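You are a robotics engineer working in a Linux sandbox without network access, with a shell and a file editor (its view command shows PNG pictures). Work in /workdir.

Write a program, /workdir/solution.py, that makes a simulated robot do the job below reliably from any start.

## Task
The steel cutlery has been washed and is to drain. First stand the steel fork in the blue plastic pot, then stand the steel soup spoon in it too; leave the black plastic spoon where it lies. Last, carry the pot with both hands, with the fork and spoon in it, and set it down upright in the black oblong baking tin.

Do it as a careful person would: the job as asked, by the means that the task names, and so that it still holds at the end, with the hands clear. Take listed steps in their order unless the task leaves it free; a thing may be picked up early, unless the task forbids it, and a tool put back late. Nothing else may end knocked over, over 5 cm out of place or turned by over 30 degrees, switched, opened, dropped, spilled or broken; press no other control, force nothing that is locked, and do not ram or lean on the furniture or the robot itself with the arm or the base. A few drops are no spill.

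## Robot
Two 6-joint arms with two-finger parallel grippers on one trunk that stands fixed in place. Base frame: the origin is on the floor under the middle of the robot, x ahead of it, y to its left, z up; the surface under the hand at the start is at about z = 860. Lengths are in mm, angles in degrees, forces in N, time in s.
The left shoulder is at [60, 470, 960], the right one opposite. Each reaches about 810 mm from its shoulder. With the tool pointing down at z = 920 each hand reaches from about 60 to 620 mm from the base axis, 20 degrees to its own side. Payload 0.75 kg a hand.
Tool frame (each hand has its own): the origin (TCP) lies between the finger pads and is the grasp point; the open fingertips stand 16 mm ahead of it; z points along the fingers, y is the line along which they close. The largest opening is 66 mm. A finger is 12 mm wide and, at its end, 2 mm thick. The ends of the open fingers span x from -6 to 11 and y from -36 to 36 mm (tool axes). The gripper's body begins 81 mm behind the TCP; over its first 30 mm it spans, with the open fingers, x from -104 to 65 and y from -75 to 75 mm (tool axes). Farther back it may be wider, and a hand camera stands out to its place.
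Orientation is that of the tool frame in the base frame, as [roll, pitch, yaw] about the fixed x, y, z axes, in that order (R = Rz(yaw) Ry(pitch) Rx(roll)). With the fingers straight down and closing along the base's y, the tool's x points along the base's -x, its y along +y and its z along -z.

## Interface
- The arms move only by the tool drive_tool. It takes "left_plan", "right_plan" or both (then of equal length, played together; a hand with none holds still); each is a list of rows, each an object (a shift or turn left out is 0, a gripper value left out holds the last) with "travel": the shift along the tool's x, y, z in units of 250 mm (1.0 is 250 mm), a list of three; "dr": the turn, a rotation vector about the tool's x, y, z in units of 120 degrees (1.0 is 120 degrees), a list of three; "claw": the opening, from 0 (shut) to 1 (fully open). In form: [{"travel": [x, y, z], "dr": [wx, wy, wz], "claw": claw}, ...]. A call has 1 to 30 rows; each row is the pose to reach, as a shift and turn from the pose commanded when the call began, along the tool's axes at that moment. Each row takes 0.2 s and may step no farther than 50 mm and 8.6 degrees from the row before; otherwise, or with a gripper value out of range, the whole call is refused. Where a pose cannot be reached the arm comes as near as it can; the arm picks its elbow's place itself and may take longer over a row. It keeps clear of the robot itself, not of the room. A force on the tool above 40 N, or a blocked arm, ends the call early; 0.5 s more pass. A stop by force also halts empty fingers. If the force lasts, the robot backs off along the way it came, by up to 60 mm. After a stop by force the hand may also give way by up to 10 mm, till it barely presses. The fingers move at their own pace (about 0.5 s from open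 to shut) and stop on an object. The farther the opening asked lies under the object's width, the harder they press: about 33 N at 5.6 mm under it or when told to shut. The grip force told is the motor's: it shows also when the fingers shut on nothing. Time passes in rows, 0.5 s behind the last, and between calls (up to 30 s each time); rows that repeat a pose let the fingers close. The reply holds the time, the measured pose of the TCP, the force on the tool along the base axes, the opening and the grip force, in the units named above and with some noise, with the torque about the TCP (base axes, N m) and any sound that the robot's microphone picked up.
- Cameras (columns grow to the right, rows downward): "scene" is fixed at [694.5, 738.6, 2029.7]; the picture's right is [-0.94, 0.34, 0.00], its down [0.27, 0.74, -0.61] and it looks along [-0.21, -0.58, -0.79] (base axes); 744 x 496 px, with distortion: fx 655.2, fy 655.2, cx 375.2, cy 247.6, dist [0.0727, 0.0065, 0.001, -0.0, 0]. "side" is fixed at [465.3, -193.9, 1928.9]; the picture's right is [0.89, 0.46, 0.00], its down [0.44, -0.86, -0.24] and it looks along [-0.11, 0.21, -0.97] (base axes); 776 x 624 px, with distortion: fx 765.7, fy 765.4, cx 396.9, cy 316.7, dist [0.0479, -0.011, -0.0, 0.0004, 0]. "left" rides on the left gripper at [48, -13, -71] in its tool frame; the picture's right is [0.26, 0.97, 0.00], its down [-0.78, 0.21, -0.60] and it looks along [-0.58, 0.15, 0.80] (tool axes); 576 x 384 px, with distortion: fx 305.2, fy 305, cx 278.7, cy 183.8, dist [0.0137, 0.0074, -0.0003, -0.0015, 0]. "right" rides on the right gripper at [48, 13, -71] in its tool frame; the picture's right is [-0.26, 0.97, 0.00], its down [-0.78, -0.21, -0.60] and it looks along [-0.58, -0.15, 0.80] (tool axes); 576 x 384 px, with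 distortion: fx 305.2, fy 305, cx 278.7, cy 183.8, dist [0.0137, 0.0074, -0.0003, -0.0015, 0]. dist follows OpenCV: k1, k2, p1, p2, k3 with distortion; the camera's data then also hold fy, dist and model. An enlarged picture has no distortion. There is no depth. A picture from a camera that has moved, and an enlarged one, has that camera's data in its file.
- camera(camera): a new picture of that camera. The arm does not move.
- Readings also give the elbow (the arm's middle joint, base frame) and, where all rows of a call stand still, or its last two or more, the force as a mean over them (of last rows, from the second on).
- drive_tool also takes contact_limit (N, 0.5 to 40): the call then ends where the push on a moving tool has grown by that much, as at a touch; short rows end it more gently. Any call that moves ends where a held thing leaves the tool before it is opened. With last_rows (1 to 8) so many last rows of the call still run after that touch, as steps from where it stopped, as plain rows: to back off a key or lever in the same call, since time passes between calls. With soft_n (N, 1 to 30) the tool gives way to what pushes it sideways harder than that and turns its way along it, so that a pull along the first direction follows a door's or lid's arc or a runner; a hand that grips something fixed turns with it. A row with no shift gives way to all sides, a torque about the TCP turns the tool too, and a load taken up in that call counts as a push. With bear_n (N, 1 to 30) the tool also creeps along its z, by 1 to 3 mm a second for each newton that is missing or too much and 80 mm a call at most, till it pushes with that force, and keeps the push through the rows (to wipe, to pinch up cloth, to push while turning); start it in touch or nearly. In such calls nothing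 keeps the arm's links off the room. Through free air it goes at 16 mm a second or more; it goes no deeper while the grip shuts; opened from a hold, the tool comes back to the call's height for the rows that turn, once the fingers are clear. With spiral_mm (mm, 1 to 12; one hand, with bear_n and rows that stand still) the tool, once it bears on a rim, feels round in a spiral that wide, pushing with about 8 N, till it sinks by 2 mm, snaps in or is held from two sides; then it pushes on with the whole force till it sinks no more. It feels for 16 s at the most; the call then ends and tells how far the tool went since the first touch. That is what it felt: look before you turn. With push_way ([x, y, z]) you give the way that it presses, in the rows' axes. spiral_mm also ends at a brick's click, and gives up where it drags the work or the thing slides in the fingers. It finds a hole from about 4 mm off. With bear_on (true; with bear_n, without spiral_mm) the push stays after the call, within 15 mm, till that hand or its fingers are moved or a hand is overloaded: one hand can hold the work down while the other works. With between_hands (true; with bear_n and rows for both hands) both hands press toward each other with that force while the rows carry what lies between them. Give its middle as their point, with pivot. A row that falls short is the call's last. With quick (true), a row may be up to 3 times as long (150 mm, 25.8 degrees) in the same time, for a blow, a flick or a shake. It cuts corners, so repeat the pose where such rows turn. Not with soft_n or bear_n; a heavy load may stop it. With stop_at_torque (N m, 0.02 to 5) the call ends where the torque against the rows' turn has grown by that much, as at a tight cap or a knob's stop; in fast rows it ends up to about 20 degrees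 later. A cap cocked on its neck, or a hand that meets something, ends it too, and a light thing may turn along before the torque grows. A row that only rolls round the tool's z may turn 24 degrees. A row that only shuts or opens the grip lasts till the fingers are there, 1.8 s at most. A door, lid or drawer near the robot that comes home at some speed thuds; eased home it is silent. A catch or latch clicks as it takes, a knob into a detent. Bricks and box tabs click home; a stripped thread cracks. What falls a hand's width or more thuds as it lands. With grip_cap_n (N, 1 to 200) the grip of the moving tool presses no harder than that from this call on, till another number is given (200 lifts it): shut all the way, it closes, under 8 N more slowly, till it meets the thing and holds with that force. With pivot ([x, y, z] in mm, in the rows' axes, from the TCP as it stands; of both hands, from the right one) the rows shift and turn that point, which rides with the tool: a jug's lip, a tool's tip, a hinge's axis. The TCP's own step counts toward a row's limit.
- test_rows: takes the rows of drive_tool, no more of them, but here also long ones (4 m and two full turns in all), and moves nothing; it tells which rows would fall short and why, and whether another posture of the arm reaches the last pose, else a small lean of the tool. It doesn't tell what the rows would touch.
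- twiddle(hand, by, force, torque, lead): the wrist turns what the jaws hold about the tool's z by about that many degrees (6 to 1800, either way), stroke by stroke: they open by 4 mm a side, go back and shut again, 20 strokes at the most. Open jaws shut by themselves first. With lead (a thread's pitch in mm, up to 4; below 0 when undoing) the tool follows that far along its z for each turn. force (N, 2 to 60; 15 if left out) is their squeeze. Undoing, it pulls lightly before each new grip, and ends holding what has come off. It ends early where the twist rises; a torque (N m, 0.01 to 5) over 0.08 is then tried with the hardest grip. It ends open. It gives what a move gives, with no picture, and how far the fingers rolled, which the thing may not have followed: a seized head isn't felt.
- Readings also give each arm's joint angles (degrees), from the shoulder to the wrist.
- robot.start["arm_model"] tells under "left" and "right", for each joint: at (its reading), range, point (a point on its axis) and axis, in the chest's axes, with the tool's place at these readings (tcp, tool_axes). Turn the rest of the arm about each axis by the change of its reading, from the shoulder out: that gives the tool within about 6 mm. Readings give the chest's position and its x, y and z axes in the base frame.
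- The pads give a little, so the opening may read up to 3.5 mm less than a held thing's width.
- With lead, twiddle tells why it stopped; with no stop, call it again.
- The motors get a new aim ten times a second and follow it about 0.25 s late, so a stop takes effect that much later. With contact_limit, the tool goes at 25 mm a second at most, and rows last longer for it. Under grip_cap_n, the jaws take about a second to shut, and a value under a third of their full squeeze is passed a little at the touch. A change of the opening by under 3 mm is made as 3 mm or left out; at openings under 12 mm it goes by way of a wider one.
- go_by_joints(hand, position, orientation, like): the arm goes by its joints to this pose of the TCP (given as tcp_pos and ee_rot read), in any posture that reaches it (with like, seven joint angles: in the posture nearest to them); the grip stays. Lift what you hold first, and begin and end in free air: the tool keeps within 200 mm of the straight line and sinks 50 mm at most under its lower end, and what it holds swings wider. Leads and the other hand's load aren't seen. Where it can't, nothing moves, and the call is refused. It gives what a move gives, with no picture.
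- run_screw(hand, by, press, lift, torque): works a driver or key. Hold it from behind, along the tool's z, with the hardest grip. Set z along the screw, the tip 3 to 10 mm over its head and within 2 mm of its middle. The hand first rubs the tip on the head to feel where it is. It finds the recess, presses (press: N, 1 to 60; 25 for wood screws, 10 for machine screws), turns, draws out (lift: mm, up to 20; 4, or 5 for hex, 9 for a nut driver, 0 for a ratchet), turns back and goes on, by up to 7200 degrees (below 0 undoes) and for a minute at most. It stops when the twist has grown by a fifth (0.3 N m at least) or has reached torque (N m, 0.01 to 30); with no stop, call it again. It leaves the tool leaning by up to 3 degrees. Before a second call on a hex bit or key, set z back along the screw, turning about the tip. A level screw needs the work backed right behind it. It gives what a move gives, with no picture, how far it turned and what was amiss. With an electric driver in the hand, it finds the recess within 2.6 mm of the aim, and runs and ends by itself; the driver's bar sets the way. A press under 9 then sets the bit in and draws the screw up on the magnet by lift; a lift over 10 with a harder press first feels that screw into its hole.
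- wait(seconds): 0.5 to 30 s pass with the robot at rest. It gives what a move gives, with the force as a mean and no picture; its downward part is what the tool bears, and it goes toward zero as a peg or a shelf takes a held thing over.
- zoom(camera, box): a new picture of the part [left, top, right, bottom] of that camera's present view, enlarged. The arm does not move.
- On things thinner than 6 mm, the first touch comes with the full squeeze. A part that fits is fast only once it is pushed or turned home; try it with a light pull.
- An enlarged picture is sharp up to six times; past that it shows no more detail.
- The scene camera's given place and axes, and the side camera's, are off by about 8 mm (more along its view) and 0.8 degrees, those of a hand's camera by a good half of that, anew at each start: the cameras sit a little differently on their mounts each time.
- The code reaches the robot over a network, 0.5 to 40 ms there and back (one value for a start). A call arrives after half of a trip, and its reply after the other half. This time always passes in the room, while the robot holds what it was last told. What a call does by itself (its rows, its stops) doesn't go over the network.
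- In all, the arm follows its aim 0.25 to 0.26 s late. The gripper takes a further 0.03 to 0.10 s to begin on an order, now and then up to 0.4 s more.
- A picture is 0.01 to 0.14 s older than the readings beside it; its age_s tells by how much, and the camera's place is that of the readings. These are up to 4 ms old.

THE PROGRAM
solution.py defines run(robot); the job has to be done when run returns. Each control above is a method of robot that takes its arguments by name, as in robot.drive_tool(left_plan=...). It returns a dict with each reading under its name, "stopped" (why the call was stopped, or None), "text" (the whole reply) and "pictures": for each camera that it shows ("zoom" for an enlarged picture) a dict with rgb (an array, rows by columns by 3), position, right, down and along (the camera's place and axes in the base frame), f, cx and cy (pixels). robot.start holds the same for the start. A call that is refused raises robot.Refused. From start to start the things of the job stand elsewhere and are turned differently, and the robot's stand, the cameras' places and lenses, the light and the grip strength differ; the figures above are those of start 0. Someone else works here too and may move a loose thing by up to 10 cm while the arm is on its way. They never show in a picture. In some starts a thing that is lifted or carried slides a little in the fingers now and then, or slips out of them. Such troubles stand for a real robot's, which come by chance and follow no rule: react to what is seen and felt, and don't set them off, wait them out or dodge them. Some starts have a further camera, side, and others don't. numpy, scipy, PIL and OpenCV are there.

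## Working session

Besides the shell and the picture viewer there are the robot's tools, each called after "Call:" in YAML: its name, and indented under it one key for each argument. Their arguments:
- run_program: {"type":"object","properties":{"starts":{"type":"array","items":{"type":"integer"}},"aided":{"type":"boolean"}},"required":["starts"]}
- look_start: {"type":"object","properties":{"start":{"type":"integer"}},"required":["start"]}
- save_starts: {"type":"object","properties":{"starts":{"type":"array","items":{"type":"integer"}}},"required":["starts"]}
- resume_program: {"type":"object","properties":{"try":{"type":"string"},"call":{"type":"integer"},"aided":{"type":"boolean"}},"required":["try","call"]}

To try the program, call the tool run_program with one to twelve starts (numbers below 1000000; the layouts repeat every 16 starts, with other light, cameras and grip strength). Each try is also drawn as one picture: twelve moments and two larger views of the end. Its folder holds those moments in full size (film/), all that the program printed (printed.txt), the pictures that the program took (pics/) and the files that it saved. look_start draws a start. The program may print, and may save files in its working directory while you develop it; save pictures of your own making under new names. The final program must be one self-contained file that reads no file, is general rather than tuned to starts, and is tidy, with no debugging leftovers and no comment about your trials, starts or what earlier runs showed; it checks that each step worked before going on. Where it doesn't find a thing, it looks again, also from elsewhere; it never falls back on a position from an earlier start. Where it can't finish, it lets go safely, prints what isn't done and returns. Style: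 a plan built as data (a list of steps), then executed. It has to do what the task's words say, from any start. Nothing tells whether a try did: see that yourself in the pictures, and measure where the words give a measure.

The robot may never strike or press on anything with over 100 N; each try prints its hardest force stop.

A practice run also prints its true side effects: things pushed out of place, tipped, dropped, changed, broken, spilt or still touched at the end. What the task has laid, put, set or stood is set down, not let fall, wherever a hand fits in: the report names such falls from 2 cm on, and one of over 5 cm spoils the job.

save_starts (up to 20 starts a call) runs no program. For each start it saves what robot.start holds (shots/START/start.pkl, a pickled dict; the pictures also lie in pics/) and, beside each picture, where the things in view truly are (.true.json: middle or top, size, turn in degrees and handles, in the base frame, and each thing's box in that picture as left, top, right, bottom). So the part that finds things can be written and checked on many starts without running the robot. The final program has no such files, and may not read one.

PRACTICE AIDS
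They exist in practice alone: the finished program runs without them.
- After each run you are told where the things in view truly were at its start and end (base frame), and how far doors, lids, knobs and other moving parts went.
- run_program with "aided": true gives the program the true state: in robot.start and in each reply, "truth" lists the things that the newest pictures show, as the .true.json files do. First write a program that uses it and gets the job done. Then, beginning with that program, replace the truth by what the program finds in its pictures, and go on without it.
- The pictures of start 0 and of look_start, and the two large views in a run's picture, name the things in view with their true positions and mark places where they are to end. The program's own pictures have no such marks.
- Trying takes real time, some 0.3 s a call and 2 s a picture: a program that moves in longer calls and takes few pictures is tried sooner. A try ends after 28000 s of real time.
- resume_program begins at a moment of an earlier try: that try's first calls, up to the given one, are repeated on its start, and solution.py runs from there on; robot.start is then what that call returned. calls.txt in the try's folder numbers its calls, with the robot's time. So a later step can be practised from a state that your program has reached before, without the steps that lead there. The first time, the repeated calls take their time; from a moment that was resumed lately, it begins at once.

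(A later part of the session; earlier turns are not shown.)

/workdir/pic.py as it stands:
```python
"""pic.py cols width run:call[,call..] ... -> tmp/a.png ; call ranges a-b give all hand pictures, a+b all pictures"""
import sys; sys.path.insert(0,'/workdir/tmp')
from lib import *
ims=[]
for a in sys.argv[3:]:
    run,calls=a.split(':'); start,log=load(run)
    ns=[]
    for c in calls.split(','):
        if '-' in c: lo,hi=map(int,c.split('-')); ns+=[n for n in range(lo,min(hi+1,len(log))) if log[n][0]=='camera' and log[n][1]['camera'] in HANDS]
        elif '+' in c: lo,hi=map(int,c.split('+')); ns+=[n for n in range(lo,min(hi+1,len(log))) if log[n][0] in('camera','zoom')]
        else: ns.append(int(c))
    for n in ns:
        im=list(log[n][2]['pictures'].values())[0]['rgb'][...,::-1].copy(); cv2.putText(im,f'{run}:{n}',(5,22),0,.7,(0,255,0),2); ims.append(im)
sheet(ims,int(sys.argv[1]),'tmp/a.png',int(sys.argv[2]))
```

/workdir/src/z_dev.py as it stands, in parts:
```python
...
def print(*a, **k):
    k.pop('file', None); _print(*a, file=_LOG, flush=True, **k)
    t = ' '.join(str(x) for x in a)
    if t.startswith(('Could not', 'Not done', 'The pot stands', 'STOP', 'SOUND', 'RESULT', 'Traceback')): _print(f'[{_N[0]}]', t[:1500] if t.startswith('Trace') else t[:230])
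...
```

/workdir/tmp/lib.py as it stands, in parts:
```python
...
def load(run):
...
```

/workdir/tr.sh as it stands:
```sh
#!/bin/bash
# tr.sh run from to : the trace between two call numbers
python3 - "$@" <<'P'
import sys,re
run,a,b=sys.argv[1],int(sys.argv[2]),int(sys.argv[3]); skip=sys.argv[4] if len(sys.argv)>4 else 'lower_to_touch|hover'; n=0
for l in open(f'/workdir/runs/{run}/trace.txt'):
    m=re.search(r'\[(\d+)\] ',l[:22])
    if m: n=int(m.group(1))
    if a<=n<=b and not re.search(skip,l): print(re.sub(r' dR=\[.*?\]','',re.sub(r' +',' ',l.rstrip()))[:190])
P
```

```bash
cd /workdir && ls runs | tr '\n' ' '; echo; head -30 exp1.py exp2.py exp3.py exp4.py | cut -c1-170; grep -il "pinch\|rim" exp*.py tmp/*.py; cat tmp/lib.py; cat mkres.sh
```

```text
002_start0 003_start0 004_start0 005_start0 006_start0 006_start1 006_start2 007_start0 008_start2 008_start4 009_start0 009_start2 010_start0 010_start2 011_start1 011_start3 011_start4 011_start5 011_start6 011_start7 011_start8 011_start9 012_start3 012_start4 012_start5 012_start7 013_start7 014_start7 015_start10 015_start11 015_start12 015_start13 015_start3 015_start6 016_start0 016_start12 017_start12 018_start14 018_start15 018_start3 018_start4 018_start7 019_start19 019_start21 019_start24 019_start7 020_start24 021_start24 022_start7 023_start19 023_start23 023_start24 023_start3 023_start40 023_start7 
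==> exp1.py <==
def run(robot):
    g=Rig(robot)
    T={t['name']:t for t in robot.start['truth']}
    print(robot.start['truth'])
    r=g.joints('left',[250,430,1130],down(0)); print(r['text']); g.show('left')
    g.joints('right',[250,-430,1130],down(0)); g.show('right')
    for cam in ('scene','side'):
        pic=g.pic(cam,'wide')
        for n in ('fork','soup spoon','cutlery pot'):
            c=project(pic,T[n]['centre'])[0]; w=75 if n!='cutlery pot' else 55
            z=g.pic(cam,n,[c[0]-w,c[1]-w,c[0]+w,c[1]+w])
    print(g.lastpic['text']); print({k:(v if k!='rgb' else v.shape) for k,v in z.items()}, list(g.lastpic))
    f=T['fork']; d=np.array([np.cos(np.radians(f['yaw'])),np.sin(np.radians(f['yaw'])),0])
    G=np.array(f['centre'])-60*d; G[2]=860
    R=down(f['yaw'],0)
    for h in (200,120,60):
        r=g.go({'left':(G+[0,0,h],R)},claw=0.6); g.show('left',h)
        g.pic('left',f'h{h}')
    print(r['text'], r['pictures'].keys())
    for h in range(40,-1,-3):
        g.go({'left':(G+[0,0,h],R)}); g.show('left',h)
    g.pic('left','down')
    c=project(pic,G+[0,0,30])[0]
    g.pic('side','down',[c[0]-80,c[1]-80,c[0]+80,c[1]+80])
    c=project(robot.start['pictures']['scene'],G+[0,0,60])[0]
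    g.pic('scene','down',[c[0]-90,c[1]-90,c[0]+90,c[1]+90])
    g.go({'left':(G+[0,0,5],R)}); g.show('left',5)
    g.go({'left':(G+[0,0,5],R)},claw=0,hold=4); g.show('left','shut')
    g.pic('left','shut')
    g.go({'left':(G+[0,0,60],R)},step=10); g.show('left','lift')

==> exp2.py <==
def frame(x,z):
    z=np.array(z,float); z/=np.linalg.norm(z); x=np.array(x,float); x-=z*(x@z); x/=np.linalg.norm(x); return np.stack([x,np.cross(z,x),z],1)
def run(robot):
    g=Rig(robot)
    g.joints('left',[250,430,1130],down(0))
    side=robot.start['pictures']['side']; C=side['position']
    P=np.array([500,-60,1130.]); 
    v=P-np.array([70,0,0])-C; v/=np.linalg.norm(v)
    z=np.array([1,0,0.]); z-=v*(z@v)
    w=np.cross(v,z)
    for tag,x,claw in (('xaway',v,1),('xside',w,1),('xside2',-w,0),('xaway0',v,0)):
        R=frame(x,z)
        g.joints('right',P,R); g.go({'right':(P,R)},claw=claw,hold=3); g.show('right',tag)
        c=project(side,P-R[:,2]*80)[0]
        g.pic('side',tag,[c[0]-130,c[1]-130,c[0]+130,c[1]+130])
        g.pic('right',tag)
    g.save()

==> exp3.py <==
def run(robot):
    g=Rig(robot)
    T={t['name']:t for t in robot.start['truth']}
    c=np.array(T['cutlery pot']['centre']); c[2]=950
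    HD={'left':-75,'right':75}; Rs={h:down(HD[h],65) for h in HD}
    u={h:np.array([np.cos(np.radians(HD[h])),np.sin(np.radians(HD[h])),0]) for h in HD}
    def goal(c,off): return {h:(c-u[h]*(42+off),Rs[h]) for h in HD}
    def settle(goals,n=3):
        for i in range(n):
            G={}
            for h,(p,R) in goals.items():
                mp,mR=g.pose(h); cp,cR=g.cmd[h]; G[h]=(cp+(p-mp),R@mR.T@cR)
            g.go(G); show2(g,'settle')
    for h,(p,R) in goal(c+[0,0,130],70).items(): g.joints(h,p,R)
    show2(g,'high')
    g.go(goal(c+[0,0,20],70)); show2(g,'low')
    settle(goal(c,70))
    for h in HD: g.pic(h,'stand')
    for k in range(3):
        g.go({h:(g.cmd[h][0]+u[h]*20,g.cmd[h][1]) for h in HD},step=8); show2(g,'in')
    settle(goal(c,8),2)
    for h in HD: g.pic(h,'near')
    print(truth(g))
    for k in range(6):
        g.go({h:(g.cmd[h][0]+np.array([0,SG[h]*5,0]),g.cmd[h][1]) for h in HD},step=3); show2(g,f'sq{k}')
    print(truth(g))
    for h in HD: g.pic(h,'sq')
    cc=project(robot.start['pictures']['scene'],c)[0]
    g.pic('scene','sq',[cc[0]-120,cc[1]-90,cc[0]+120,cc[1]+90])
    for k in range(5):

==> exp4.py <==
def run(robot):
    g=Rig(robot); rng=np.random.default_rng(1); D=[]
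    for h in SG: print(h, fk(h,q_of(g.last,h))[0]-g.pose(h)[0])
    def rec(tag):
        for h in SG: D.append(dict(h=h,tag=tag,qc=ik(h,*g.cmd[h]),q=q_of(g.last,h),pose=g.pose(h),cmd=g.cmd[h],F=g.last[h+'_contact_force'],T=g.last[h+'_wrist_torque']))
    for x,y,z,hd in ((280,130,1100,70),(400,130,1100,60),(520,130,1100,70),(620,130,1100,60),(350,260,1100,None),(450,200,1080,None)):
        for h in SG:
            R=down(SG[h]*hd,62) if hd else down(0,0)
            g.joints(h,[x,-SG[h]*y,z],R)
        rec('joints')
        for k in range(14):
            paths={}
            for h in SG:
                q=ik(h,*g.cmd[h])
                if k==0: q0={**(q0 if h=='right' else {}),h:q}
                q1=q0[h]+rng.choice([-1,1],6)*rng.uniform(1.5,3.5,6)*[1,1,1.3,1.5,1.5,1.5]
                n=(3,8)[k%2]
                paths[h]=[fk(h,q+(q1-q)*t) for t in np.arange(1,n+1)/n]
                paths[h]=paths[h] if k%4<2 else paths[h]+[paths[h][-1]]*2
            try: g.play(paths)
            except robot.Refused as e: continue
            rec(k)
    pickle.dump(D,open('fric.pkl','wb'))
tmp/ih2.py
tmp/ih3.py
tmp/ih7.py
tmp/ih8.py
tmp/tp2.py
import sys,pickle,json,time,glob,os
os.chdir('/workdir')
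exec(''.join(open(f'src/{n}.py').read() for n in ('a_head','b_vision','c_arm','d_job')))
np.set_printoptions(precision=1,suppress=True,linewidth=190)
def load(run):
    d=f'runs/{run}'; start,log=pickle.load(open(d+'/log.pkl','rb'))
    files=sorted(glob.glob(d+'/pics/*.png'),key=lambda f:int(os.path.basename(f).split('_')[0]))
    rd=lambda f: cv2.imread(f)[...,::-1].copy()
    for c,p in start['pictures'].items(): p['rgb']=rd(f'{d}/pics/000_{c}.png')
    files=[f for f in files if not os.path.basename(f).startswith('000_')]
    i=0
    for n,k,r in log:
        if isinstance(r,dict) and r.get('pictures'):
            for c,p in r['pictures'].items():
                assert files[i].endswith(c+'.png'),(files[i],c); p['rgb']=rd(files[i]); p['file']=files[i]; i+=1
    return start,[None]+log
class FR:
    class Refused(Exception): pass
    def __init__(s,start): s.start=start
def view_at(start,log,n,rig=None):
    """the view of call n as the program had it"""
    rig=rig or Rig(FR(start)); v=None
    for name,k,r in log[1:n+1]:
        if not isinstance(r,dict): continue
        if 'left_tcp_pos' in r:
            for a in rig.arms.values(): a.read(r)
        if name=='camera' and k['camera'] in HANDS and (len(rig.mount_errors[k['camera']])<5 or r is log[n][2]): v=rig.hand_view(rig.arms[k['camera']],r['pictures'][k['camera']])
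    name,k,r=log[n]
    if not(name=='camera' and k['camera'] in HANDS): v=View(list(r['pictures'].values())[0])
    return v,rig
def truth_at(start,log,n):
    t={}
    for r in [start]+[x[2] for x in log[1:n+1]]:
        if isinstance(r,dict):
            for th in r.get('truth') or []: t[th['name']]=th
    return t
def draw(v,items=(),mask=True,scale=1):
    im=v.rgb[...,::-1].astype(np.uint8).copy()
    if mask:
        cs,_=cv2.findContours((v.clear<.5).astype(np.uint8),cv2.RETR_LIST,cv2.CHAIN_APPROX_NONE); cv2.drawContours(im,cs,-1,(255,0,255),1)
    im=cv2.resize(im,None,fx=scale,fy=scale)
    for pts,col in items:
        for p in v.project(pts): cv2.circle(im,(int((p[0]+.5)*scale),int((p[1]+.5)*scale)),1,col,-1)
    return im
def sheet(ims,cols,out,w=576):
    ims=[cv2.resize(i,(w,int(i.shape[0]*w/i.shape[1]))) for i in ims]; h=max(i.shape[0] for i in ims)
    ims=[np.pad(i,((0,h-i.shape[0]),(0,0),(0,0))) for i in ims]
    while len(ims)%cols: ims.append(np.zeros_like(ims[0]))
    cv2.imwrite(out,np.vstack([np.hstack(ims[i:i+cols]) for i in range(0,len(ims),cols)]))
#!/bin/bash
# mkres.sh RUN : dev build that begins with both pieces standing
./build.sh >/dev/null
python3 - "$1" <<'P' >> solution.py
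import pickle,sys,json
start,log=pickle.load(open(f'runs/{sys.argv[1]}/log.pkl','rb'))
print('_MODEL =',repr(json.loads(json.dumps(start['arm_model'],default=lambda o:o.tolist()))))
print('_CAMS =',list(start['pictures'])); print('_STANDING = {"fork": 0, "spoon": 0}')
print(open('tmp/resume_tail.py').read())
P
python3 -m py_compile solution.py
```

```bash
cd /workdir && cat src/b_vision.py
```

```text
# ---------------------------------------------------------------- vision

class View:
    """A picture together with the geometry of its camera."""

    def __init__(self, picture):
        self.rgb = np.asarray(picture["rgb"], np.float32)
        self.eye = np.array(picture["position"], float)
        self.axes = np.array([picture["right"], picture["down"], picture["along"]], float)
        self.focal = np.array([picture["f"], picture.get("fy", picture["f"])], float)
        self.middle = np.array([picture["cx"], picture["cy"]], float)
        self.dist = np.array(picture.get("dist", np.zeros(5)), float)
        self.clear = np.ones(self.rgb.shape[:2], np.float32)
        self.logs = np.log(cv2.GaussianBlur(self.rgb, (0, 0), 0.7) + 10.0)

    def project(self, points):
        local = (np.asarray(points, float) - self.eye) @ self.axes.T
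        flat = np.clip(local[..., :2] / np.maximum(local[..., 2:], 1.0), -4.0, 4.0)
        x, y = flat[..., 0], flat[..., 1]
        k1, k2, p1, p2, k3 = self.dist
        r2 = np.minimum(x * x + y * y, 2.0)
        gain = 1 + r2 * (k1 + r2 * (k2 + r2 * k3))
        bent = np.stack([x * gain + 2 * p1 * x * y + p2 * (r2 + 2 * x * x),
                         y * gain + 2 * p2 * x * y + p1 * (r2 + 2 * y * y)], -1)
        return bent * self.focal + self.middle

    def at_height(self, pixel, z):
        """Where the ray of a pixel meets the level plane at z."""
        flat = cv2.undistortPoints(np.array([[(pixel - self.middle) / self.focal]]), np.eye(3), self.dist)
        ray = np.append(flat.ravel(), 1.0) @ self.axes
        return self.eye + ray * (z - self.eye[2]) / ray[2]

    def scale_at(self, point):
        """Pixels to a millimetre at this point."""
        return self.focal[0] / max((point - self.eye) @ self.axes[2], 30.0)

    def silhouette(self, points):
        mask = np.zeros(self.clear.shape, np.uint8)
        cv2.fillConvexPoly(mask, cv2.convexHull(np.round(self.project(points)).astype(np.int32)), 1)
        return mask

    def hide(self, points, margin):
        """Leave out of account what a convex body covers, and so many pixels round it."""
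        size = 2 * int(margin) + 1
        self.clear[cv2.dilate(self.silhouette(points), np.ones((size, size), np.uint8)) > 0] = 0.0

    def without(self, bodies, margin):
        twin = copy(self)
        twin.clear = self.clear.copy()
        for points in bodies:
            twin.hide(points, margin)
        return twin


def sample(image, pixels):
    pixels = np.asarray(pixels, np.float32)
    return cv2.remap(image, pixels[..., 0], pixels[..., 1], cv2.INTER_LINEAR)


def is_blue(rgb):
    red, green, blue = np.moveaxis(rgb, -1, 0)
    return (blue > 1.45 * red + 12) & (green > 0.3 * blue) & (blue > 0.95 * green) & (blue > 40)


def is_orange(rgb):
    red, green, blue = np.moveaxis(rgb, -1, 0)
    return (red > 70) & (green < 0.84 * red) & (green > 0.42 * red) & (blue < 0.88 * green)


# How much an edge looks like that of a thing, from the logarithms of the colours on its two sides.

def pot_edge(inside, outside):
    step = inside - outside
    bluer = (step[..., 2] - step[..., 0]) * (outside[..., 2] - outside[..., 0] < 0.45)
    brighter = step[..., 2] * (outside[..., 2] < 4.35) * (inside[..., 2] - inside[..., 0] > 0.7)
    return np.maximum(bluer, brighter).clip(0.0) * (inside[..., 2] > inside[..., 0] - 0.05)


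def dark_edge(inside, outside):
    return np.clip(outside.max(-1) - inside.max(-1), 0.0, None) * (inside.max(-1) < 4.95)


def steel_edge(inside, outside):
    step = inside - outside
    paler = (step[..., 1] - step[..., 0]) * (outside[..., 0] > 4.2)
    on_orange = outside[..., 0] - outside[..., 1] > 0.14
    return np.maximum(4.0 * paler, 0.4 * norm(step) * ~on_orange)


def any_edge(inside, outside):
    return 1.5 * norm(inside - outside)


def border_points(view, pose, corners, count):
    """Points spread along a closed outline, in the thing's axes, each with a second one a little on."""
    ends = np.roll(corners, -1, 0)
    lengths = np.sqrt(norm(view.project(pose.place(ends)) - view.project(pose.place(corners)))
                      * norm(ends - corners))
    reached = np.cumsum(lengths)
    marks = (np.arange(count) + 0.5) / count * reached[-1]
    edge = np.searchsorted(reached, marks)
    along = (ends - corners)[edge]
    points = ends[edge] - along * ((reached[edge] - marks) / lengths[edge])[:, None]
    return points, points + along / norm(along)[:, None] * 0.1


def body_border(body, count=160):
    def border(view, pose):
        return border_points(view, pose, body[ConvexHull(view.project(pose.place(body))).vertices], count)
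    return border


def piece_border(kind):
    def border(view, pose):
        corners = OUTLINES[kind]
        if (view.eye - pose.at) @ pose.axes[:, 2] > 0:
            corners = corners[::-1]
        return border_points(view, pose, corners, 220)
    return border


def edge_profiles(view, pose, border, edge, reach):
    """The strength of the edge at each pixel step across a thing's border."""
    points, onward = border(view, pose)
    pixels = view.project(pose.place(points))
    along = view.project(pose.place(onward)) - pixels
    outward = along[:, ::-1] * [1, -1] / (norm(along)[:, None] + 1e-9)
    steps = np.arange(-reach - 2, reach + 3)
    lines = pixels[:, None] + steps[:, None] * outward[:, None]
    colours, clear = sample(view.logs, lines), sample(view.clear, lines) > 0.99
    strength = edge(colours[:, :-4], colours[:, 4:]) + edge(colours[:, 1:-3], colours[:, 3:-1])
    clear = clear[:, :-4] & clear[:, 4:]
    return points, pixels, outward, strength * clear, clear[:, reach]


@dataclass
class Fit:
    pose: Pose
    points: np.ndarray   # along the border, in the thing's axes
    clear: np.ndarray    # whether each is in clear view
    edges: np.ndarray    # how strong an edge the picture has there; 0 for none

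    @property
    def seen(self):
        return self.clear.sum() / max(len(self.clear), 1)

    @property
    def support(self):
        return np.count_nonzero(self.edges[self.clear]) / max(self.clear.sum(), 1)

    @property
    def contrast(self):
        return self.edges[self.clear].clip(0.0, 2.5).sum() / max(self.clear.sum(), 1)

    def part(self, chosen):
        return Fit(self.pose, self.points[chosen], self.clear[chosen], self.edges[chosen])

    def good(self, seen=0.35, support=0.6):
        return self.seen >= seen and self.support >= support


def best_of(fits, **least):
    """The pose of the best supported fit that is good, or None."""
    fit = max((fit for fit in fits if fit.good(**least)), key=lambda fit: fit.support ** 3 * fit.seen, default=None)
    return fit and fit.pose


def fit_outline(view, guess, border, edge, spread, reaches, pivot=(0.0, 0.0, 0.0)):
    """Fit a thing's border to the edges in a picture.

    spread: how far it may be from the guess, along and about its own axes at the pivot.
    reaches: how far to seek the edges in each round, in mm.
    """
    spread, pivot = np.array(spread, float), np.array(pivot, float)

    def posed(change):
        swing = turn(*change[3:] * spread[3:])
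        return guess.then(Pose(pivot + change[:3] * spread[:3] - swing @ pivot, swing))

    change = np.zeros(6)
    scale = view.scale_at(guess.place(pivot))
    for reach_mm in reaches:
        reach = max(int(round(reach_mm * scale)), 3)
        points, pixels, outward, strength, clear = edge_profiles(view, posed(change), border, edge, reach)
        steps = np.arange(-reach, reach + 1)
        best = np.argmax(strength / (1 + (steps / reach) ** 2), 1)
        edges = strength[np.arange(len(best)), best]
        found = edges > 0.3
        if found.sum() < 12:
            return Fit(guess, points, clear, 0.0 * edges)
        weights = strength[found] ** 2 * (np.abs(np.arange(len(steps)) - best[found, None]) <= 1)
        targets = pixels[found] + outward[found] * (weights @ steps / weights.sum(1))[:, None]

        def misses(change):
            gaps = view.project(posed(change).place(points[found])) - targets
            return (gaps * outward[found]).sum(1)

        def costs(change, slack=max(reach / 4, 1.0)):
            miss = misses(change) / slack
            return np.append(0.8 * np.sign(miss) * np.sqrt(np.log1p(miss * miss)), change)

        change = least_squares(costs, change, max_nfev=15).x
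    met = found.copy()
    met[found] = np.abs(misses(change)) < max(1.6, 0.9 * scale)
    return Fit(posed(change), points, clear, edges * met)


class Overhead:
    """What a view shows of a level plane, as a map with x down its rows and y along its columns."""

    def __init__(self, view, area, height, pitch):
        self.corner, self.pitch, self.height = np.array(area[::2]), pitch, height
        x, y = np.meshgrid(np.arange(*area[:2], pitch), np.arange(*area[2:], pitch), indexing="ij")
        pixels = view.project(np.stack([x, y, np.full_like(x, COUNTER_Z + height)], -1))
        self.rgb = sample(cv2.GaussianBlur(view.rgb, (0, 0), 0.7), pixels)
        self.clear = (sample(view.clear, pixels) > 0.99) & ~is_blue(self.rgb)

    def classes(self):
        """Maps of what is steel and of what is black: 1 where it is, -1 where it isn't, 0 where unknown."""
        logs = np.log(self.rgb + 8.0)
        tones = np.dstack([logs[..., 1] - logs[..., 0], logs[..., 1]])
        bare = counter = is_orange(self.rgb) & self.clear
        if counter.sum() < 100:
            return np.zeros(bare.shape, np.float32), np.zeros(bare.shape, np.float32)
        for width in (25.0, 12.0, 8.0):
            weight = bare.astype(np.float32)[..., None]
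            total = cv2.GaussianBlur(np.dstack([tones * weight, weight]), (0, 0), width / self.pitch)
            usual = (total[..., :2] + 1e-3 * np.median(tones[counter], 0)) / (total[..., 2:] + 1e-3)
            paler, brighter = np.moveaxis(tones - usual, -1, 0)
            bare = counter & (paler < 0.04)
        dark = np.clip((-0.62 - brighter) / 0.25, 0.0, 1.0)
        steel = np.clip((paler - 0.03) / 0.05, 0.0, 1.0) * (1 - dark)
        return tuple(((2 * share - 1) * self.clear).astype(np.float32) for share in (steel, dark))

    def room_at(self, points):
        """How far the bare counter reaches round each point."""
        bare = (is_orange(self.rgb) & (np.maximum(*self.classes()) < 0)).astype(np.uint8)
        room = cv2.distanceTransform(cv2.morphologyEx(bare, cv2.MORPH_CLOSE, np.ones((3, 3))), cv2.DIST_L2, 3)
        return self.pitch * sample(room, (np.array(points)[..., :2] - self.corner)[..., ::-1] / self.pitch)

    def search(self, evidence, outline, band, headings, keep=3):
        """The best places of a flat outline: evidence in a band within it and none in a band around."""
        middle = (outline.max(0) + outline.min(0)) / 2
        half = int((norm(outline - middle).max() + band) / self.pitch) + 2
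        shape = [cv2.getOptimalDFTSize(size + half + 1) for size in np.maximum(evidence.shape, half)]
        spectrum = rfft2(evidence, shape)
        best = np.full(evidence.shape, -1.0, np.float32)
        best_heading = np.zeros(evidence.shape, np.float32)
        for heading in headings:
            corners = ((outline - middle) @ turn(0, 0, heading).T)[:, 1::-1] / self.pitch + half
            inside = np.zeros((2 * half + 1,) * 2, np.uint8)
            cv2.fillPoly(inside, [np.round(corners * 16).astype(np.int32)], 1, shift=4)
            within, around = (part * (cv2.distanceTransform(part, cv2.DIST_L2, 3) * self.pitch < band)
                              for part in (inside, 1 - inside))
            kernel = (within / within.sum() - around / around.sum()).astype(np.float32) / 2
            score = irfft2(spectrum * rfft2(kernel[::-1, ::-1], shape), shape)
            score = score[half:half + best.shape[0], half:half + best.shape[1]]
            best_heading[score > best] = heading
            best = np.maximum(best, score)
        places = []
        for _ in range(keep):
            cell = np.unravel_index(best.argmax(), best.shape)
            centre = on_counter(*self.corner + np.array(cell) * self.pitch, best_heading[cell], self.height)
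            places.append((float(best[cell]), centre.then(Pose(-middle * [1, 1, 0]))))
            cv2.circle(best, (int(cell[1]), int(cell[0])), int(45 / self.pitch), -1.0, -1)
        return places


def area_round(point, half):
    return point[0] - half, point[0] + half, point[1] - half, point[1] + half


def middle_of(piece):
    return piece.place([PIECE_LENGTH / 2, 0, 0])


def reversed_piece(piece):
    return piece.then(Pose(np.array([PIECE_LENGTH, 0.0, 0.0]), turn(0, 0, 180)))


def spot_pot(view, area=WORK_AREA):
    """Roughly where the pot stands: the blue patch over the counter that is nearest to its size."""
    mask = cv2.morphologyEx((is_blue(view.rgb) * view.clear).astype(np.uint8), cv2.MORPH_CLOSE,
                            np.ones((7, 7), np.uint8))
    count, _, stats, centres = cv2.connectedComponentsWithStats(mask)
    places = []
    for size, centre in zip(stats[1:, cv2.CC_STAT_AREA], centres[1:]):
        x, y, _ = view.at_height(centre, COUNTER_Z + 0.58 * POT_HEIGHT)
        if size > 80 and area[0] < x < area[1] and area[2] < y < area[3]:
            pot = on_counter(x, y)
            share = size / max((view.silhouette(pot.place(POT_BODY)) * view.clear).sum(), 1)
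            places.append((min(share, 1 / share), pot))
    share, pot = max(places, key=lambda place: place[0], default=(0.0, None))
    return pot if share > 0.3 else None


def fit_pot(view, guess, spread=(30, 30, 0.3, 0.1, 0.1, 0.01), reaches=(20, 12, 6, 3, 2)):
    return fit_outline(view, guess, body_border(POT_BODY), pot_edge, spread, reaches, (0, 0, POT_HEIGHT / 2))


def find_pot(view):
    guess = spot_pot(view)
    return guess and best_of([fit_pot(view, guess)], seen=0.4, support=0.55)


def pot_near(view, guess):
    """The pot as a hand camera shows it near a guess, though the fingers hide much of it; or None."""
    worth = (2.0 * is_blue(view.rgb) - 1.0) * view.clear
    for pitch in (14.0, 5.0):
        guess = max((guess.shifted([pitch * x, pitch * y, 0.0]) for x, y in product(range(-3, 4), repeat=2)),
                    key=lambda pot: worth[view.silhouette(pot.place(POT_BODY)) > 0].sum() - norm(pot.at - guess.at))
    fits = [fit_pot(view, guess.shifted(UP * z), (12, 12, 10, 3, 3, 0.01), (9, 5, 3, 2, 1.5)) for z in (0, -10, 10)]
    return best_of(fits, seen=0.15, support=0.6)


def pot_by_rim(view, guess):
    """The pot from a short arc of its rim, as a hand sees it from just over its mouth; or None."""
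    fits = [fit_pot(view, guess.shifted([x, y, 0.0]), (10, 10, 4, 1, 1, 0.01), (14, 8, 4, 2))
            for x, y in ((0, 0), *product((-12, 12), repeat=2))]
    pots = [fit.pose for fit in fits if fit.good(0.06, 0.85)]
    return min(pots, key=lambda pot: norm(pot.at - guess.at), default=None)


def pot_mismatch(view, pot):
    """The share of the pixels in and just around a pot's expected outline that gainsay it."""
    inner, outer, near = (view.silhouette(pot.place(POT_BODY * [scale, scale, 1.0])) * view.clear > 0
                          for scale in (0.72, 1.28, 2.0))
    warm = view.rgb[..., 0] > view.rgb[..., 2] + 25
    wrong = (inner & warm).sum() + (near & ~outer & is_blue(view.rgb)).sum()
    return wrong / (inner.sum() + 400.0)


def new_over_rim(before, after, pot):
    """The area that has changed between two views of a fixed camera, where handles stand out of the pot."""
    crown = after.silhouette(pot.place(np.vstack([ring(POT_RADIUS, POT_HEIGHT), ring(85.0, 180.0)])))
    changed = (np.abs(after.logs - before.logs).max(-1) > 0.25).astype(np.uint8)
    changed = cv2.morphologyEx(changed, cv2.MORPH_OPEN, np.ones((2, 2), np.uint8))
    return (changed * crown * before.clear * after.clear).sum() / after.scale_at(pot.place(UP * POT_HEIGHT)) ** 2


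def fit_tin(view, guess, reaches=(14, 8, 4, 3)):
    """Fit the tin.  A camera's error along its view makes it seem higher or lower, which is taken out again."""
    fit = fit_outline(view, guess, body_border(TIN_BODY, 240), dark_edge, (20, 20, 4, 0.5, 0.5, 6), reaches)
    x, y, _ = view.at_height(view.project(fit.pose.at), COUNTER_Z)
    return replace(fit, pose=on_counter(x, y, fit.pose.heading))


def find_tin(view):
    """The tin, by its black rim on the counter."""
    overhead = Overhead(view, (WORK_AREA[0], WORK_AREA[1] + 80, *WORK_AREA[2:]), 0.7 * TIN_HEIGHT, 3.0)
    bright = overhead.rgb.max(-1)
    counter = is_orange(overhead.rgb) & (bright > 0.6 * np.percentile(bright, 80))
    evidence = np.where(counter, -1.0, bright < 0.45 * np.percentile(bright, 80)) * overhead.clear
    places = overhead.search(evidence.astype(np.float32), rounded_box(TIN_HALF, 25.0, 0.0), 14.0, range(0, 180, 3))
    fits = [fit_tin(view, on_counter(tin.at[0] + x, tin.at[1] + y, tin.heading)) for score, tin in places
            for x, y in product((0, -18, 18), repeat=2) if score > max(0.2, 0.7 * places[0][0])]
    fit = max((fit for fit in fits if fit.good(0.35, 0.7)), key=lambda fit: fit.contrast, default=None)
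    return fit and fit.pose


def piece_places(view, kind, area, pitch=1.5):
    """The places that look most like this piece of steel cutlery, best first."""
    overhead = Overhead(view, area, PIECE_TOP, pitch)
    places = overhead.search(overhead.classes()[0], OUTLINES[kind], 9.0, range(0, 360, 3), keep=5)
    return [piece for score, piece in places if score > 0.25]


def fit_piece(view, kind, guess, spread=(15, 15, 6, 2, 2, 8), reaches=(8, 4, 2, 1.5, 1.5), pivot=(60, 0, 0)):
    return fit_outline(view, guess, piece_border(kind), steel_edge, spread, reaches, pivot)


def is_steel(view, piece):
    """Whether a piece's handle is too bright, against the counter beside it, to be of black plastic."""
    pixels = view.project(piece.place([np.linspace([8, y, 0], [110, y, 0], 30) for y in (0, -15, 15)]))
    clear = (sample(view.clear, pixels) > 0.99).all(0)
    middle, *sides = sample(view.logs, pixels)[:, clear, :2].mean(-1)
    return clear.sum() >= 8 and np.median(middle - np.mean(sides, 0)) > -0.68


def recognise(view, kind, guess, rivals):
    """Fit a piece near the guess, either way round; None unless it plainly is this piece and none of its rivals."""
    def fitted(name):
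        fits = [fit_piece(view, name, pose.then(Pose(np.array([x, 0.0, 0.0]))))
                for pose, x in product((guess, reversed_piece(guess)), (0.0, -10.0, 10.0))]
        return max(fits, key=lambda fit: fit.support)

    fit = fitted(kind)
    handle, end = (fit.part(fit.points[:, 0] < length) for length in (NECK, 3.0))
    plain = fit.good(0.5, 0.77) and handle.good(0.5, 0.9) and (end.seen < 0.5 or end.support > 0.5)
    if plain and is_steel(view, fit.pose) and all(fitted(rival).support < fit.support - 0.04 for rival in rivals):
        return fit.pose
    return None


def clutter_beside(view, piece):
    """Points of other things that lie beside a piece's handle, in the piece's axes."""
    overhead = Overhead(view, area_round(piece.place([50, 0, 0]), 90.0), PIECE_TOP, 1.5)
    covered = cv2.morphologyEx((np.maximum(*overhead.classes()) > 0).astype(np.uint8), cv2.MORPH_OPEN,
                               np.ones((3, 3), np.uint8))
    points = overhead.corner + np.argwhere(covered) * overhead.pitch
    points = (points - piece.at[:2]) @ turn(0, 0, piece.heading)[:2, :2]
    return points[np.abs(points[:, 1]) > 12.0]


def fit_fingers(view, tool, gap):
    """Where the tool is by the look of its fingertips."""
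    def border(view, pose):
        parts = [body_border(finger_body(side, gap)[:8], 240)(view, pose) for side in (-1, 1)]
        points, onward = (np.vstack(part) for part in zip(*parts))
        return points[points[:, 2] > -10], onward[points[:, 2] > -10]

    fits = [fit_outline(view, tool.then(Pose(np.array([x, 0.0, z]))), border, dark_edge, (6, 4, 7, 0.3, 0.3, 0.4),
                        (8, 4, 2, 1, 1), (0, 0, FINGERTIP)) for x, z in ((0, 0), *product((-4, 4), (-7, 7)))]
    return max(fits, key=lambda fit: fit.support)
```

```bash
cd /workdir && ls runs/018_start7 runs/018_start7/film; python3 - <<'P'
import json,glob
for f in sorted(glob.glob('shots/7/pics/*.true.json'))[:1]:
    for t in json.load(open(f))['things'] if isinstance(json.load(open(f)),dict) else json.load(open(f)):
        print(t)
P
cat tmp/resume_tail.py; cat tmp/tp3.py; ./tr.sh 023_start7 150 178
```

```text
runs/018_start7:
calls.txt
film
film.png
log.pkl
pics
printed.txt
solution.py
trace.txt

runs/018_start7/film:
00_0s.png
01_22s.png
02_38s.png
03_63s.png
04_91s.png
05_104s.png
06_137s.png
07_174s.png
08_201s.png
09_240s.png
10_267s.png
11_302s.png
{'name': 'fork', 'centre': [281.0, 168.0, 863.0], 'size': [190.0, 20.0, 8.0], 'yaw': -171.0, 'tilt': 1, 'foot_top_z': [857.0, 868.0], 'box': [264, -18, 278, 94]}
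{'name': 'cutlery pot', 'centre': [353.0, 50.0, 918.0], 'size': [96.0, 91.0, 115.0], 'yaw': -90.0, 'tilt': 0, 'foot_top_z': [860.0, 975.0], 'box': [54, 10, 197, 97]}
{'name': 'soup spoon', 'centre': [319.0, -172.0, 863.0], 'size': [190.0, 30.0, 8.0], 'yaw': -15.0, 'tilt': 1, 'foot_top_z': [857.0, 868.0]}
{'name': 'pie tin', 'centre': [596.0, 170.0, 877.0], 'size': [300.0, 240.0, 35.0], 'yaw': -67.0, 'tilt': 0, 'foot_top_z': [860.0, 895.0], 'box': [134, 146, 340, 290]}
{'name': 'salad spoon', 'centre': [323.0, 350.0, 863.0], 'size': [200.0, 32.0, 8.0], 'yaw': -90.0, 'tilt': 1, 'foot_top_z': [857.0, 868.0], 'box': [336, 48, 502, 102]}

# ---- resume harness (dev only)
import glob as _glob
_full_run = run
def run(robot):
    class Shim:
        def __init__(s):
            s.start = dict(robot.start); s.start['arm_model'] = _MODEL
            s.start['pictures'] = {}
            for c in _CAMS:
                s.start['pictures'].update(robot.camera(camera=c)['pictures'])
            s.start.update({k: v for k, v in robot.wait(seconds=0.5).items() if k != 'pictures'})
        def __getattr__(s, n): return getattr(robot, n)
    init = Job.__init__
    def init2(job, r):
        init(job, r); job.room.standing = dict(_STANDING)
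        for arm in job.rig.arms.values():
            arm.command_for(arm.aim); job.rig.anchor(arm)
    Job.__init__ = init2
    _full_run(Shim())
import sys; sys.path.insert(0,'/workdir/tmp')
from lib import *
def truths(s):
    t={}
    for c in ['scene','side','left','right']:
        for th in json.load(open(f'shots/{s}/pics/000_{c}.true.json'))['things']: t[th['name']]=th
    return t
ims=[]
for s in range(16):
    r=FR(pickle.load(open(f'shots/{s}/start.pkl','rb'))); t=truths(s); job=Job(r); rig=job.rig
    room=job.room=Room(on_counter(*t['cutlery pot']['centre'][:2]),on_counter(*t['pie tin']['centre'][:2],t['pie tin']['yaw']))
    o=f'{s:2d} '
    for k,n in (('fork','fork'),('spoon','soup spoon')):
        piece=on_counter(*t[n]['centre'][:2],t[n]['yaw'],5).then(Pose(np.array([-95.,0,0])))
        t0=time.time(); g=choose_grasp(rig.arms.values(),piece,room,[]); ih=g.in_hand(piece); arm=g.arm
        c,h=choose_heading(g.arm,ih,room)
        o+=f'| {g.arm.hand[0]} s{g.along} a{g.pitch:3d} H{h} c{c:.1f} {time.time()-t0:.1f}s '
        job.held=Held(k,arm,ih); arm.gap=11.5; ins=insertion(ih,room.pot,h,len(room.standing))
        v=rig.hand_view(arm,r.start['pictures'][arm.hand]).without([arm.pose.then(ih).place(part) for part in PIECE_PARTS[k]],4)
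        L=pot_lookout(job,v,ins[0],h)
        marks=room.pot.place(np.vstack([ring(POT_RADIUS + 28.0, POT_HEIGHT, 48), POT_BODY[::4]]))
        seen=sample(v.clear,v.project(arm.pose.then(L.inverse()).place(marks))[None]).mean()
        o+=f'L{middle_of(L.then(ih))} seen {seen:.2f} wait {arm.leeway([mirrored_pose(arm,*WAIT,-67.)]):.0f}'
        room.standing[k]=h; arm.gap=66
    print(o)
 [150] recognise ['spoon'] -> None
 [151] recognise ['spoon'] -> None
 [152] recognise ['spoon'] -> None
 [153] recognise ['spoon'] -> None
 [153] survey [] -> {pot: <[358.5 50.8 859.9] h0 t0.1>, tin: <[599.4 170.1 860. ] h113 t0.0>}
 [153] new_over_rim [] -> 4480.12
== take the pot in both hands
 [155] best_of find_pot 1.00/0.97 [] -> <[358.5 50.8 859.9] h0 t0.1>
 [155] find_pot [] -> <[358.5 50.8 859.9] h0 t0.1>
 [155] survey [] -> {pot: <[358.5 50.8 859.9] h0 t0.1>, tin: <[599.3 170.1 860. ] h113 t0.0>}
 [155] choose_headings [] -> {left: -70, right: 80}
[156] t=220.5 travel<take_pot l n=30 p=[ 212.7 148.7 1074. ] d=[-105.8 -11.8 10.6] F=[-0.1, 0.1, 7.7] gap=66.0 g=0.2
[157] t=224.2 travel<take_pot l n=16 p=[ 318.5 161.1 1062.4] d=[-0. 0.6 -1. ] F=[-1.4, 0.5, 5.8] gap=66.0 g=0.1
[158] t=230.8 travel<take_pot r n=30 p=[ 239.1 -77.7 1080.1] d=[-99.1 -13.7 16.6] F=[-6.6, -7.9, -1.4] gap=66.0 g=0.1
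[159] t=234.1 travel<take_pot r n=14 p=[ 338.6 -63.8 1063.1] d=[ 0.4 0.2 -0.4] F=[-9.4, -9.4, -1.4] gap=66.0 g=0.0
[162] t=236.8 move<settle<take_pot l n=10 p=[320.6 160.8 952. ] d=[ 2.1 0.3 -1.4] F=[1.7, -3.0, 7.1] gap=66.0 g=0.2
[162] t=236.8 move<settle<take_pot r n=10 p=[338.9 -64.6 954.9] d=[ 0.7 -0.6 1.4] F=[0.6, 2.5, 6.8] gap=66.0 g=0.0
[163] t=237.9 move<settle<take_pot l n=3 p=[317.7 160.6 954.6] d=[ 1.3 0.3 -0.1] F=[11.6, -5.7, -5.8] gap=66.0 g=0.0
[163] t=237.9 move<settle<take_pot r n=3 p=[337.6 -64. 953.6] d=[ 0.2 -0.5 1.4] F=[2.4, 0.9, 6.0] gap=66.0 g=0.0
 [164] best_of pot_near 0.57/0.92 0.57/0.93 0.57/0.92 [] -> <[343.6 34.8 862.6] h-0 t3.4>
 [165] best_of pot_near 0.51/0.54 0.48/0.95 0.53/0.54 [] -> <[351.8 51.1 842.4] h0 t8.3>
[168] t=240.6 move<settle<take_pot l n=6 p=[321.7 108.6 955.9] d=[ 0.6 -1.6 -0.1] F=[-7.2, 8.9, 2.9] gap=66.0 g=0.2
[168] t=240.6 move<settle<take_pot r n=6 p=[328. -21.3 934.5] d=[ 0.7 -1.5 -0.6] F=[-7.0, -11.3, 3.7] gap=66.0 g=0.1
 [169] best_of pot_near 0.56/0.89 0.56/0.89 0.56/0.89 [] -> <[346. 35.4 863.4] h-0 t4.2>
 [170] best_of pot_near 0.53/0.87 0.49/0.54 0.53/0.88 [] -> <[349.2 51.7 847.4] h0 t8.0>
[171] t=242.9 move<settle<take_pot l n=5 p=[329.8 94.3 953.8] d=[ 0.4 0.1 -2.9] F=[-6.7, 11.0, 1.9] gap=61.9 g=0.1
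[171] t=242.9 move<settle<take_pot r n=5 p=[327.7 -0.6 940.5] d=[-0.7 -0.3 0.3] F=[-8.1, -11.8, 1.9] gap=61.9 g=0.0
[172] t=244.0 move<settle<take_pot l n=3 p=[330.5 93.7 959. ] d=[ 1.5 -0.4 -0.7] F=[4.1, -2.4, -9.2] gap=61.9 g=0.1
[172] t=244.0 move<settle<take_pot r n=3 p=[327.6 -0.1 940.8] d=[-1.4 -0. 0.9] F=[-8.4, -11.2, 2.2] gap=61.9 g=0.1
[173] t=245.2 move<settle<take_pot l n=3 p=[328.3 93.4 957.4] d=[ 0.4 -1.2 -0. ] F=[4.2, -1.0, 4.5] gap=61.9 g=0.2
[173] t=245.2 move<settle<take_pot r n=3 p=[329.5 -0.5 940.5] d=[-0.3 -0.2 1.2] F=[-9.9, -10.2, 3.5] gap=61.9 g=0.1
 [174] best_of pot_in_cradle 0.41/0.88 0.41/0.86 [] -> <[345.3 37. 863.1] h-70 t3.5>
 [175] best_of pot_in_cradle 0.41/0.88 0.42/0.91 [] -> <[351.8 51.8 849.4] h80 t7.8>
[176] t=249.0 move<take_pot l n=5 p=[330.8 89.1 956.2] d=[ 0.2 2. -1.2] F=[-8.1, 11.9, 1.9] gap=62.2 g=1.3
[176] t=249.0 move<take_pot r n=5 p=[332. 6. 939.6] d=[ 0.8 -1.6 0.3] F=[-8.1, -14.0, 2.2] gap=62.2 g=1.1
[177] t=250.4 move<take_pot l n=4 p=[331. 87.9 957.4] d=[ 0.6 -0.6 -0. ] F=[-6.3, 18.8, 1.7] gap=63.2 g=3.7
[177] t=250.4 move<take_pot r n=4 p=[331.9 7.1 939.2] d=[ 0.5 1. -0.1] F=[-7.3, -25.9, 2.3] gap=63.2 g=4.4
[178] t=251.7 move<take_pot l n=4 p=[331.3 87.8 957.6] d=[ 0.9 -0.1 0.2] F=[-10.1, 24.4, 2.1] gap=63.6 g=5.5
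[178] t=251.7 move<take_pot r n=4 p=[332.3 7.3 939.2] d=[ 0.9 0.5 -0.1] F=[-5.8, -27.3, 3.1] gap=63.6 g=5.1
```

```bash
cd /workdir && python3 pic.py 3 600 023_start7:158+178 && echo ok
```

```text
ok
```

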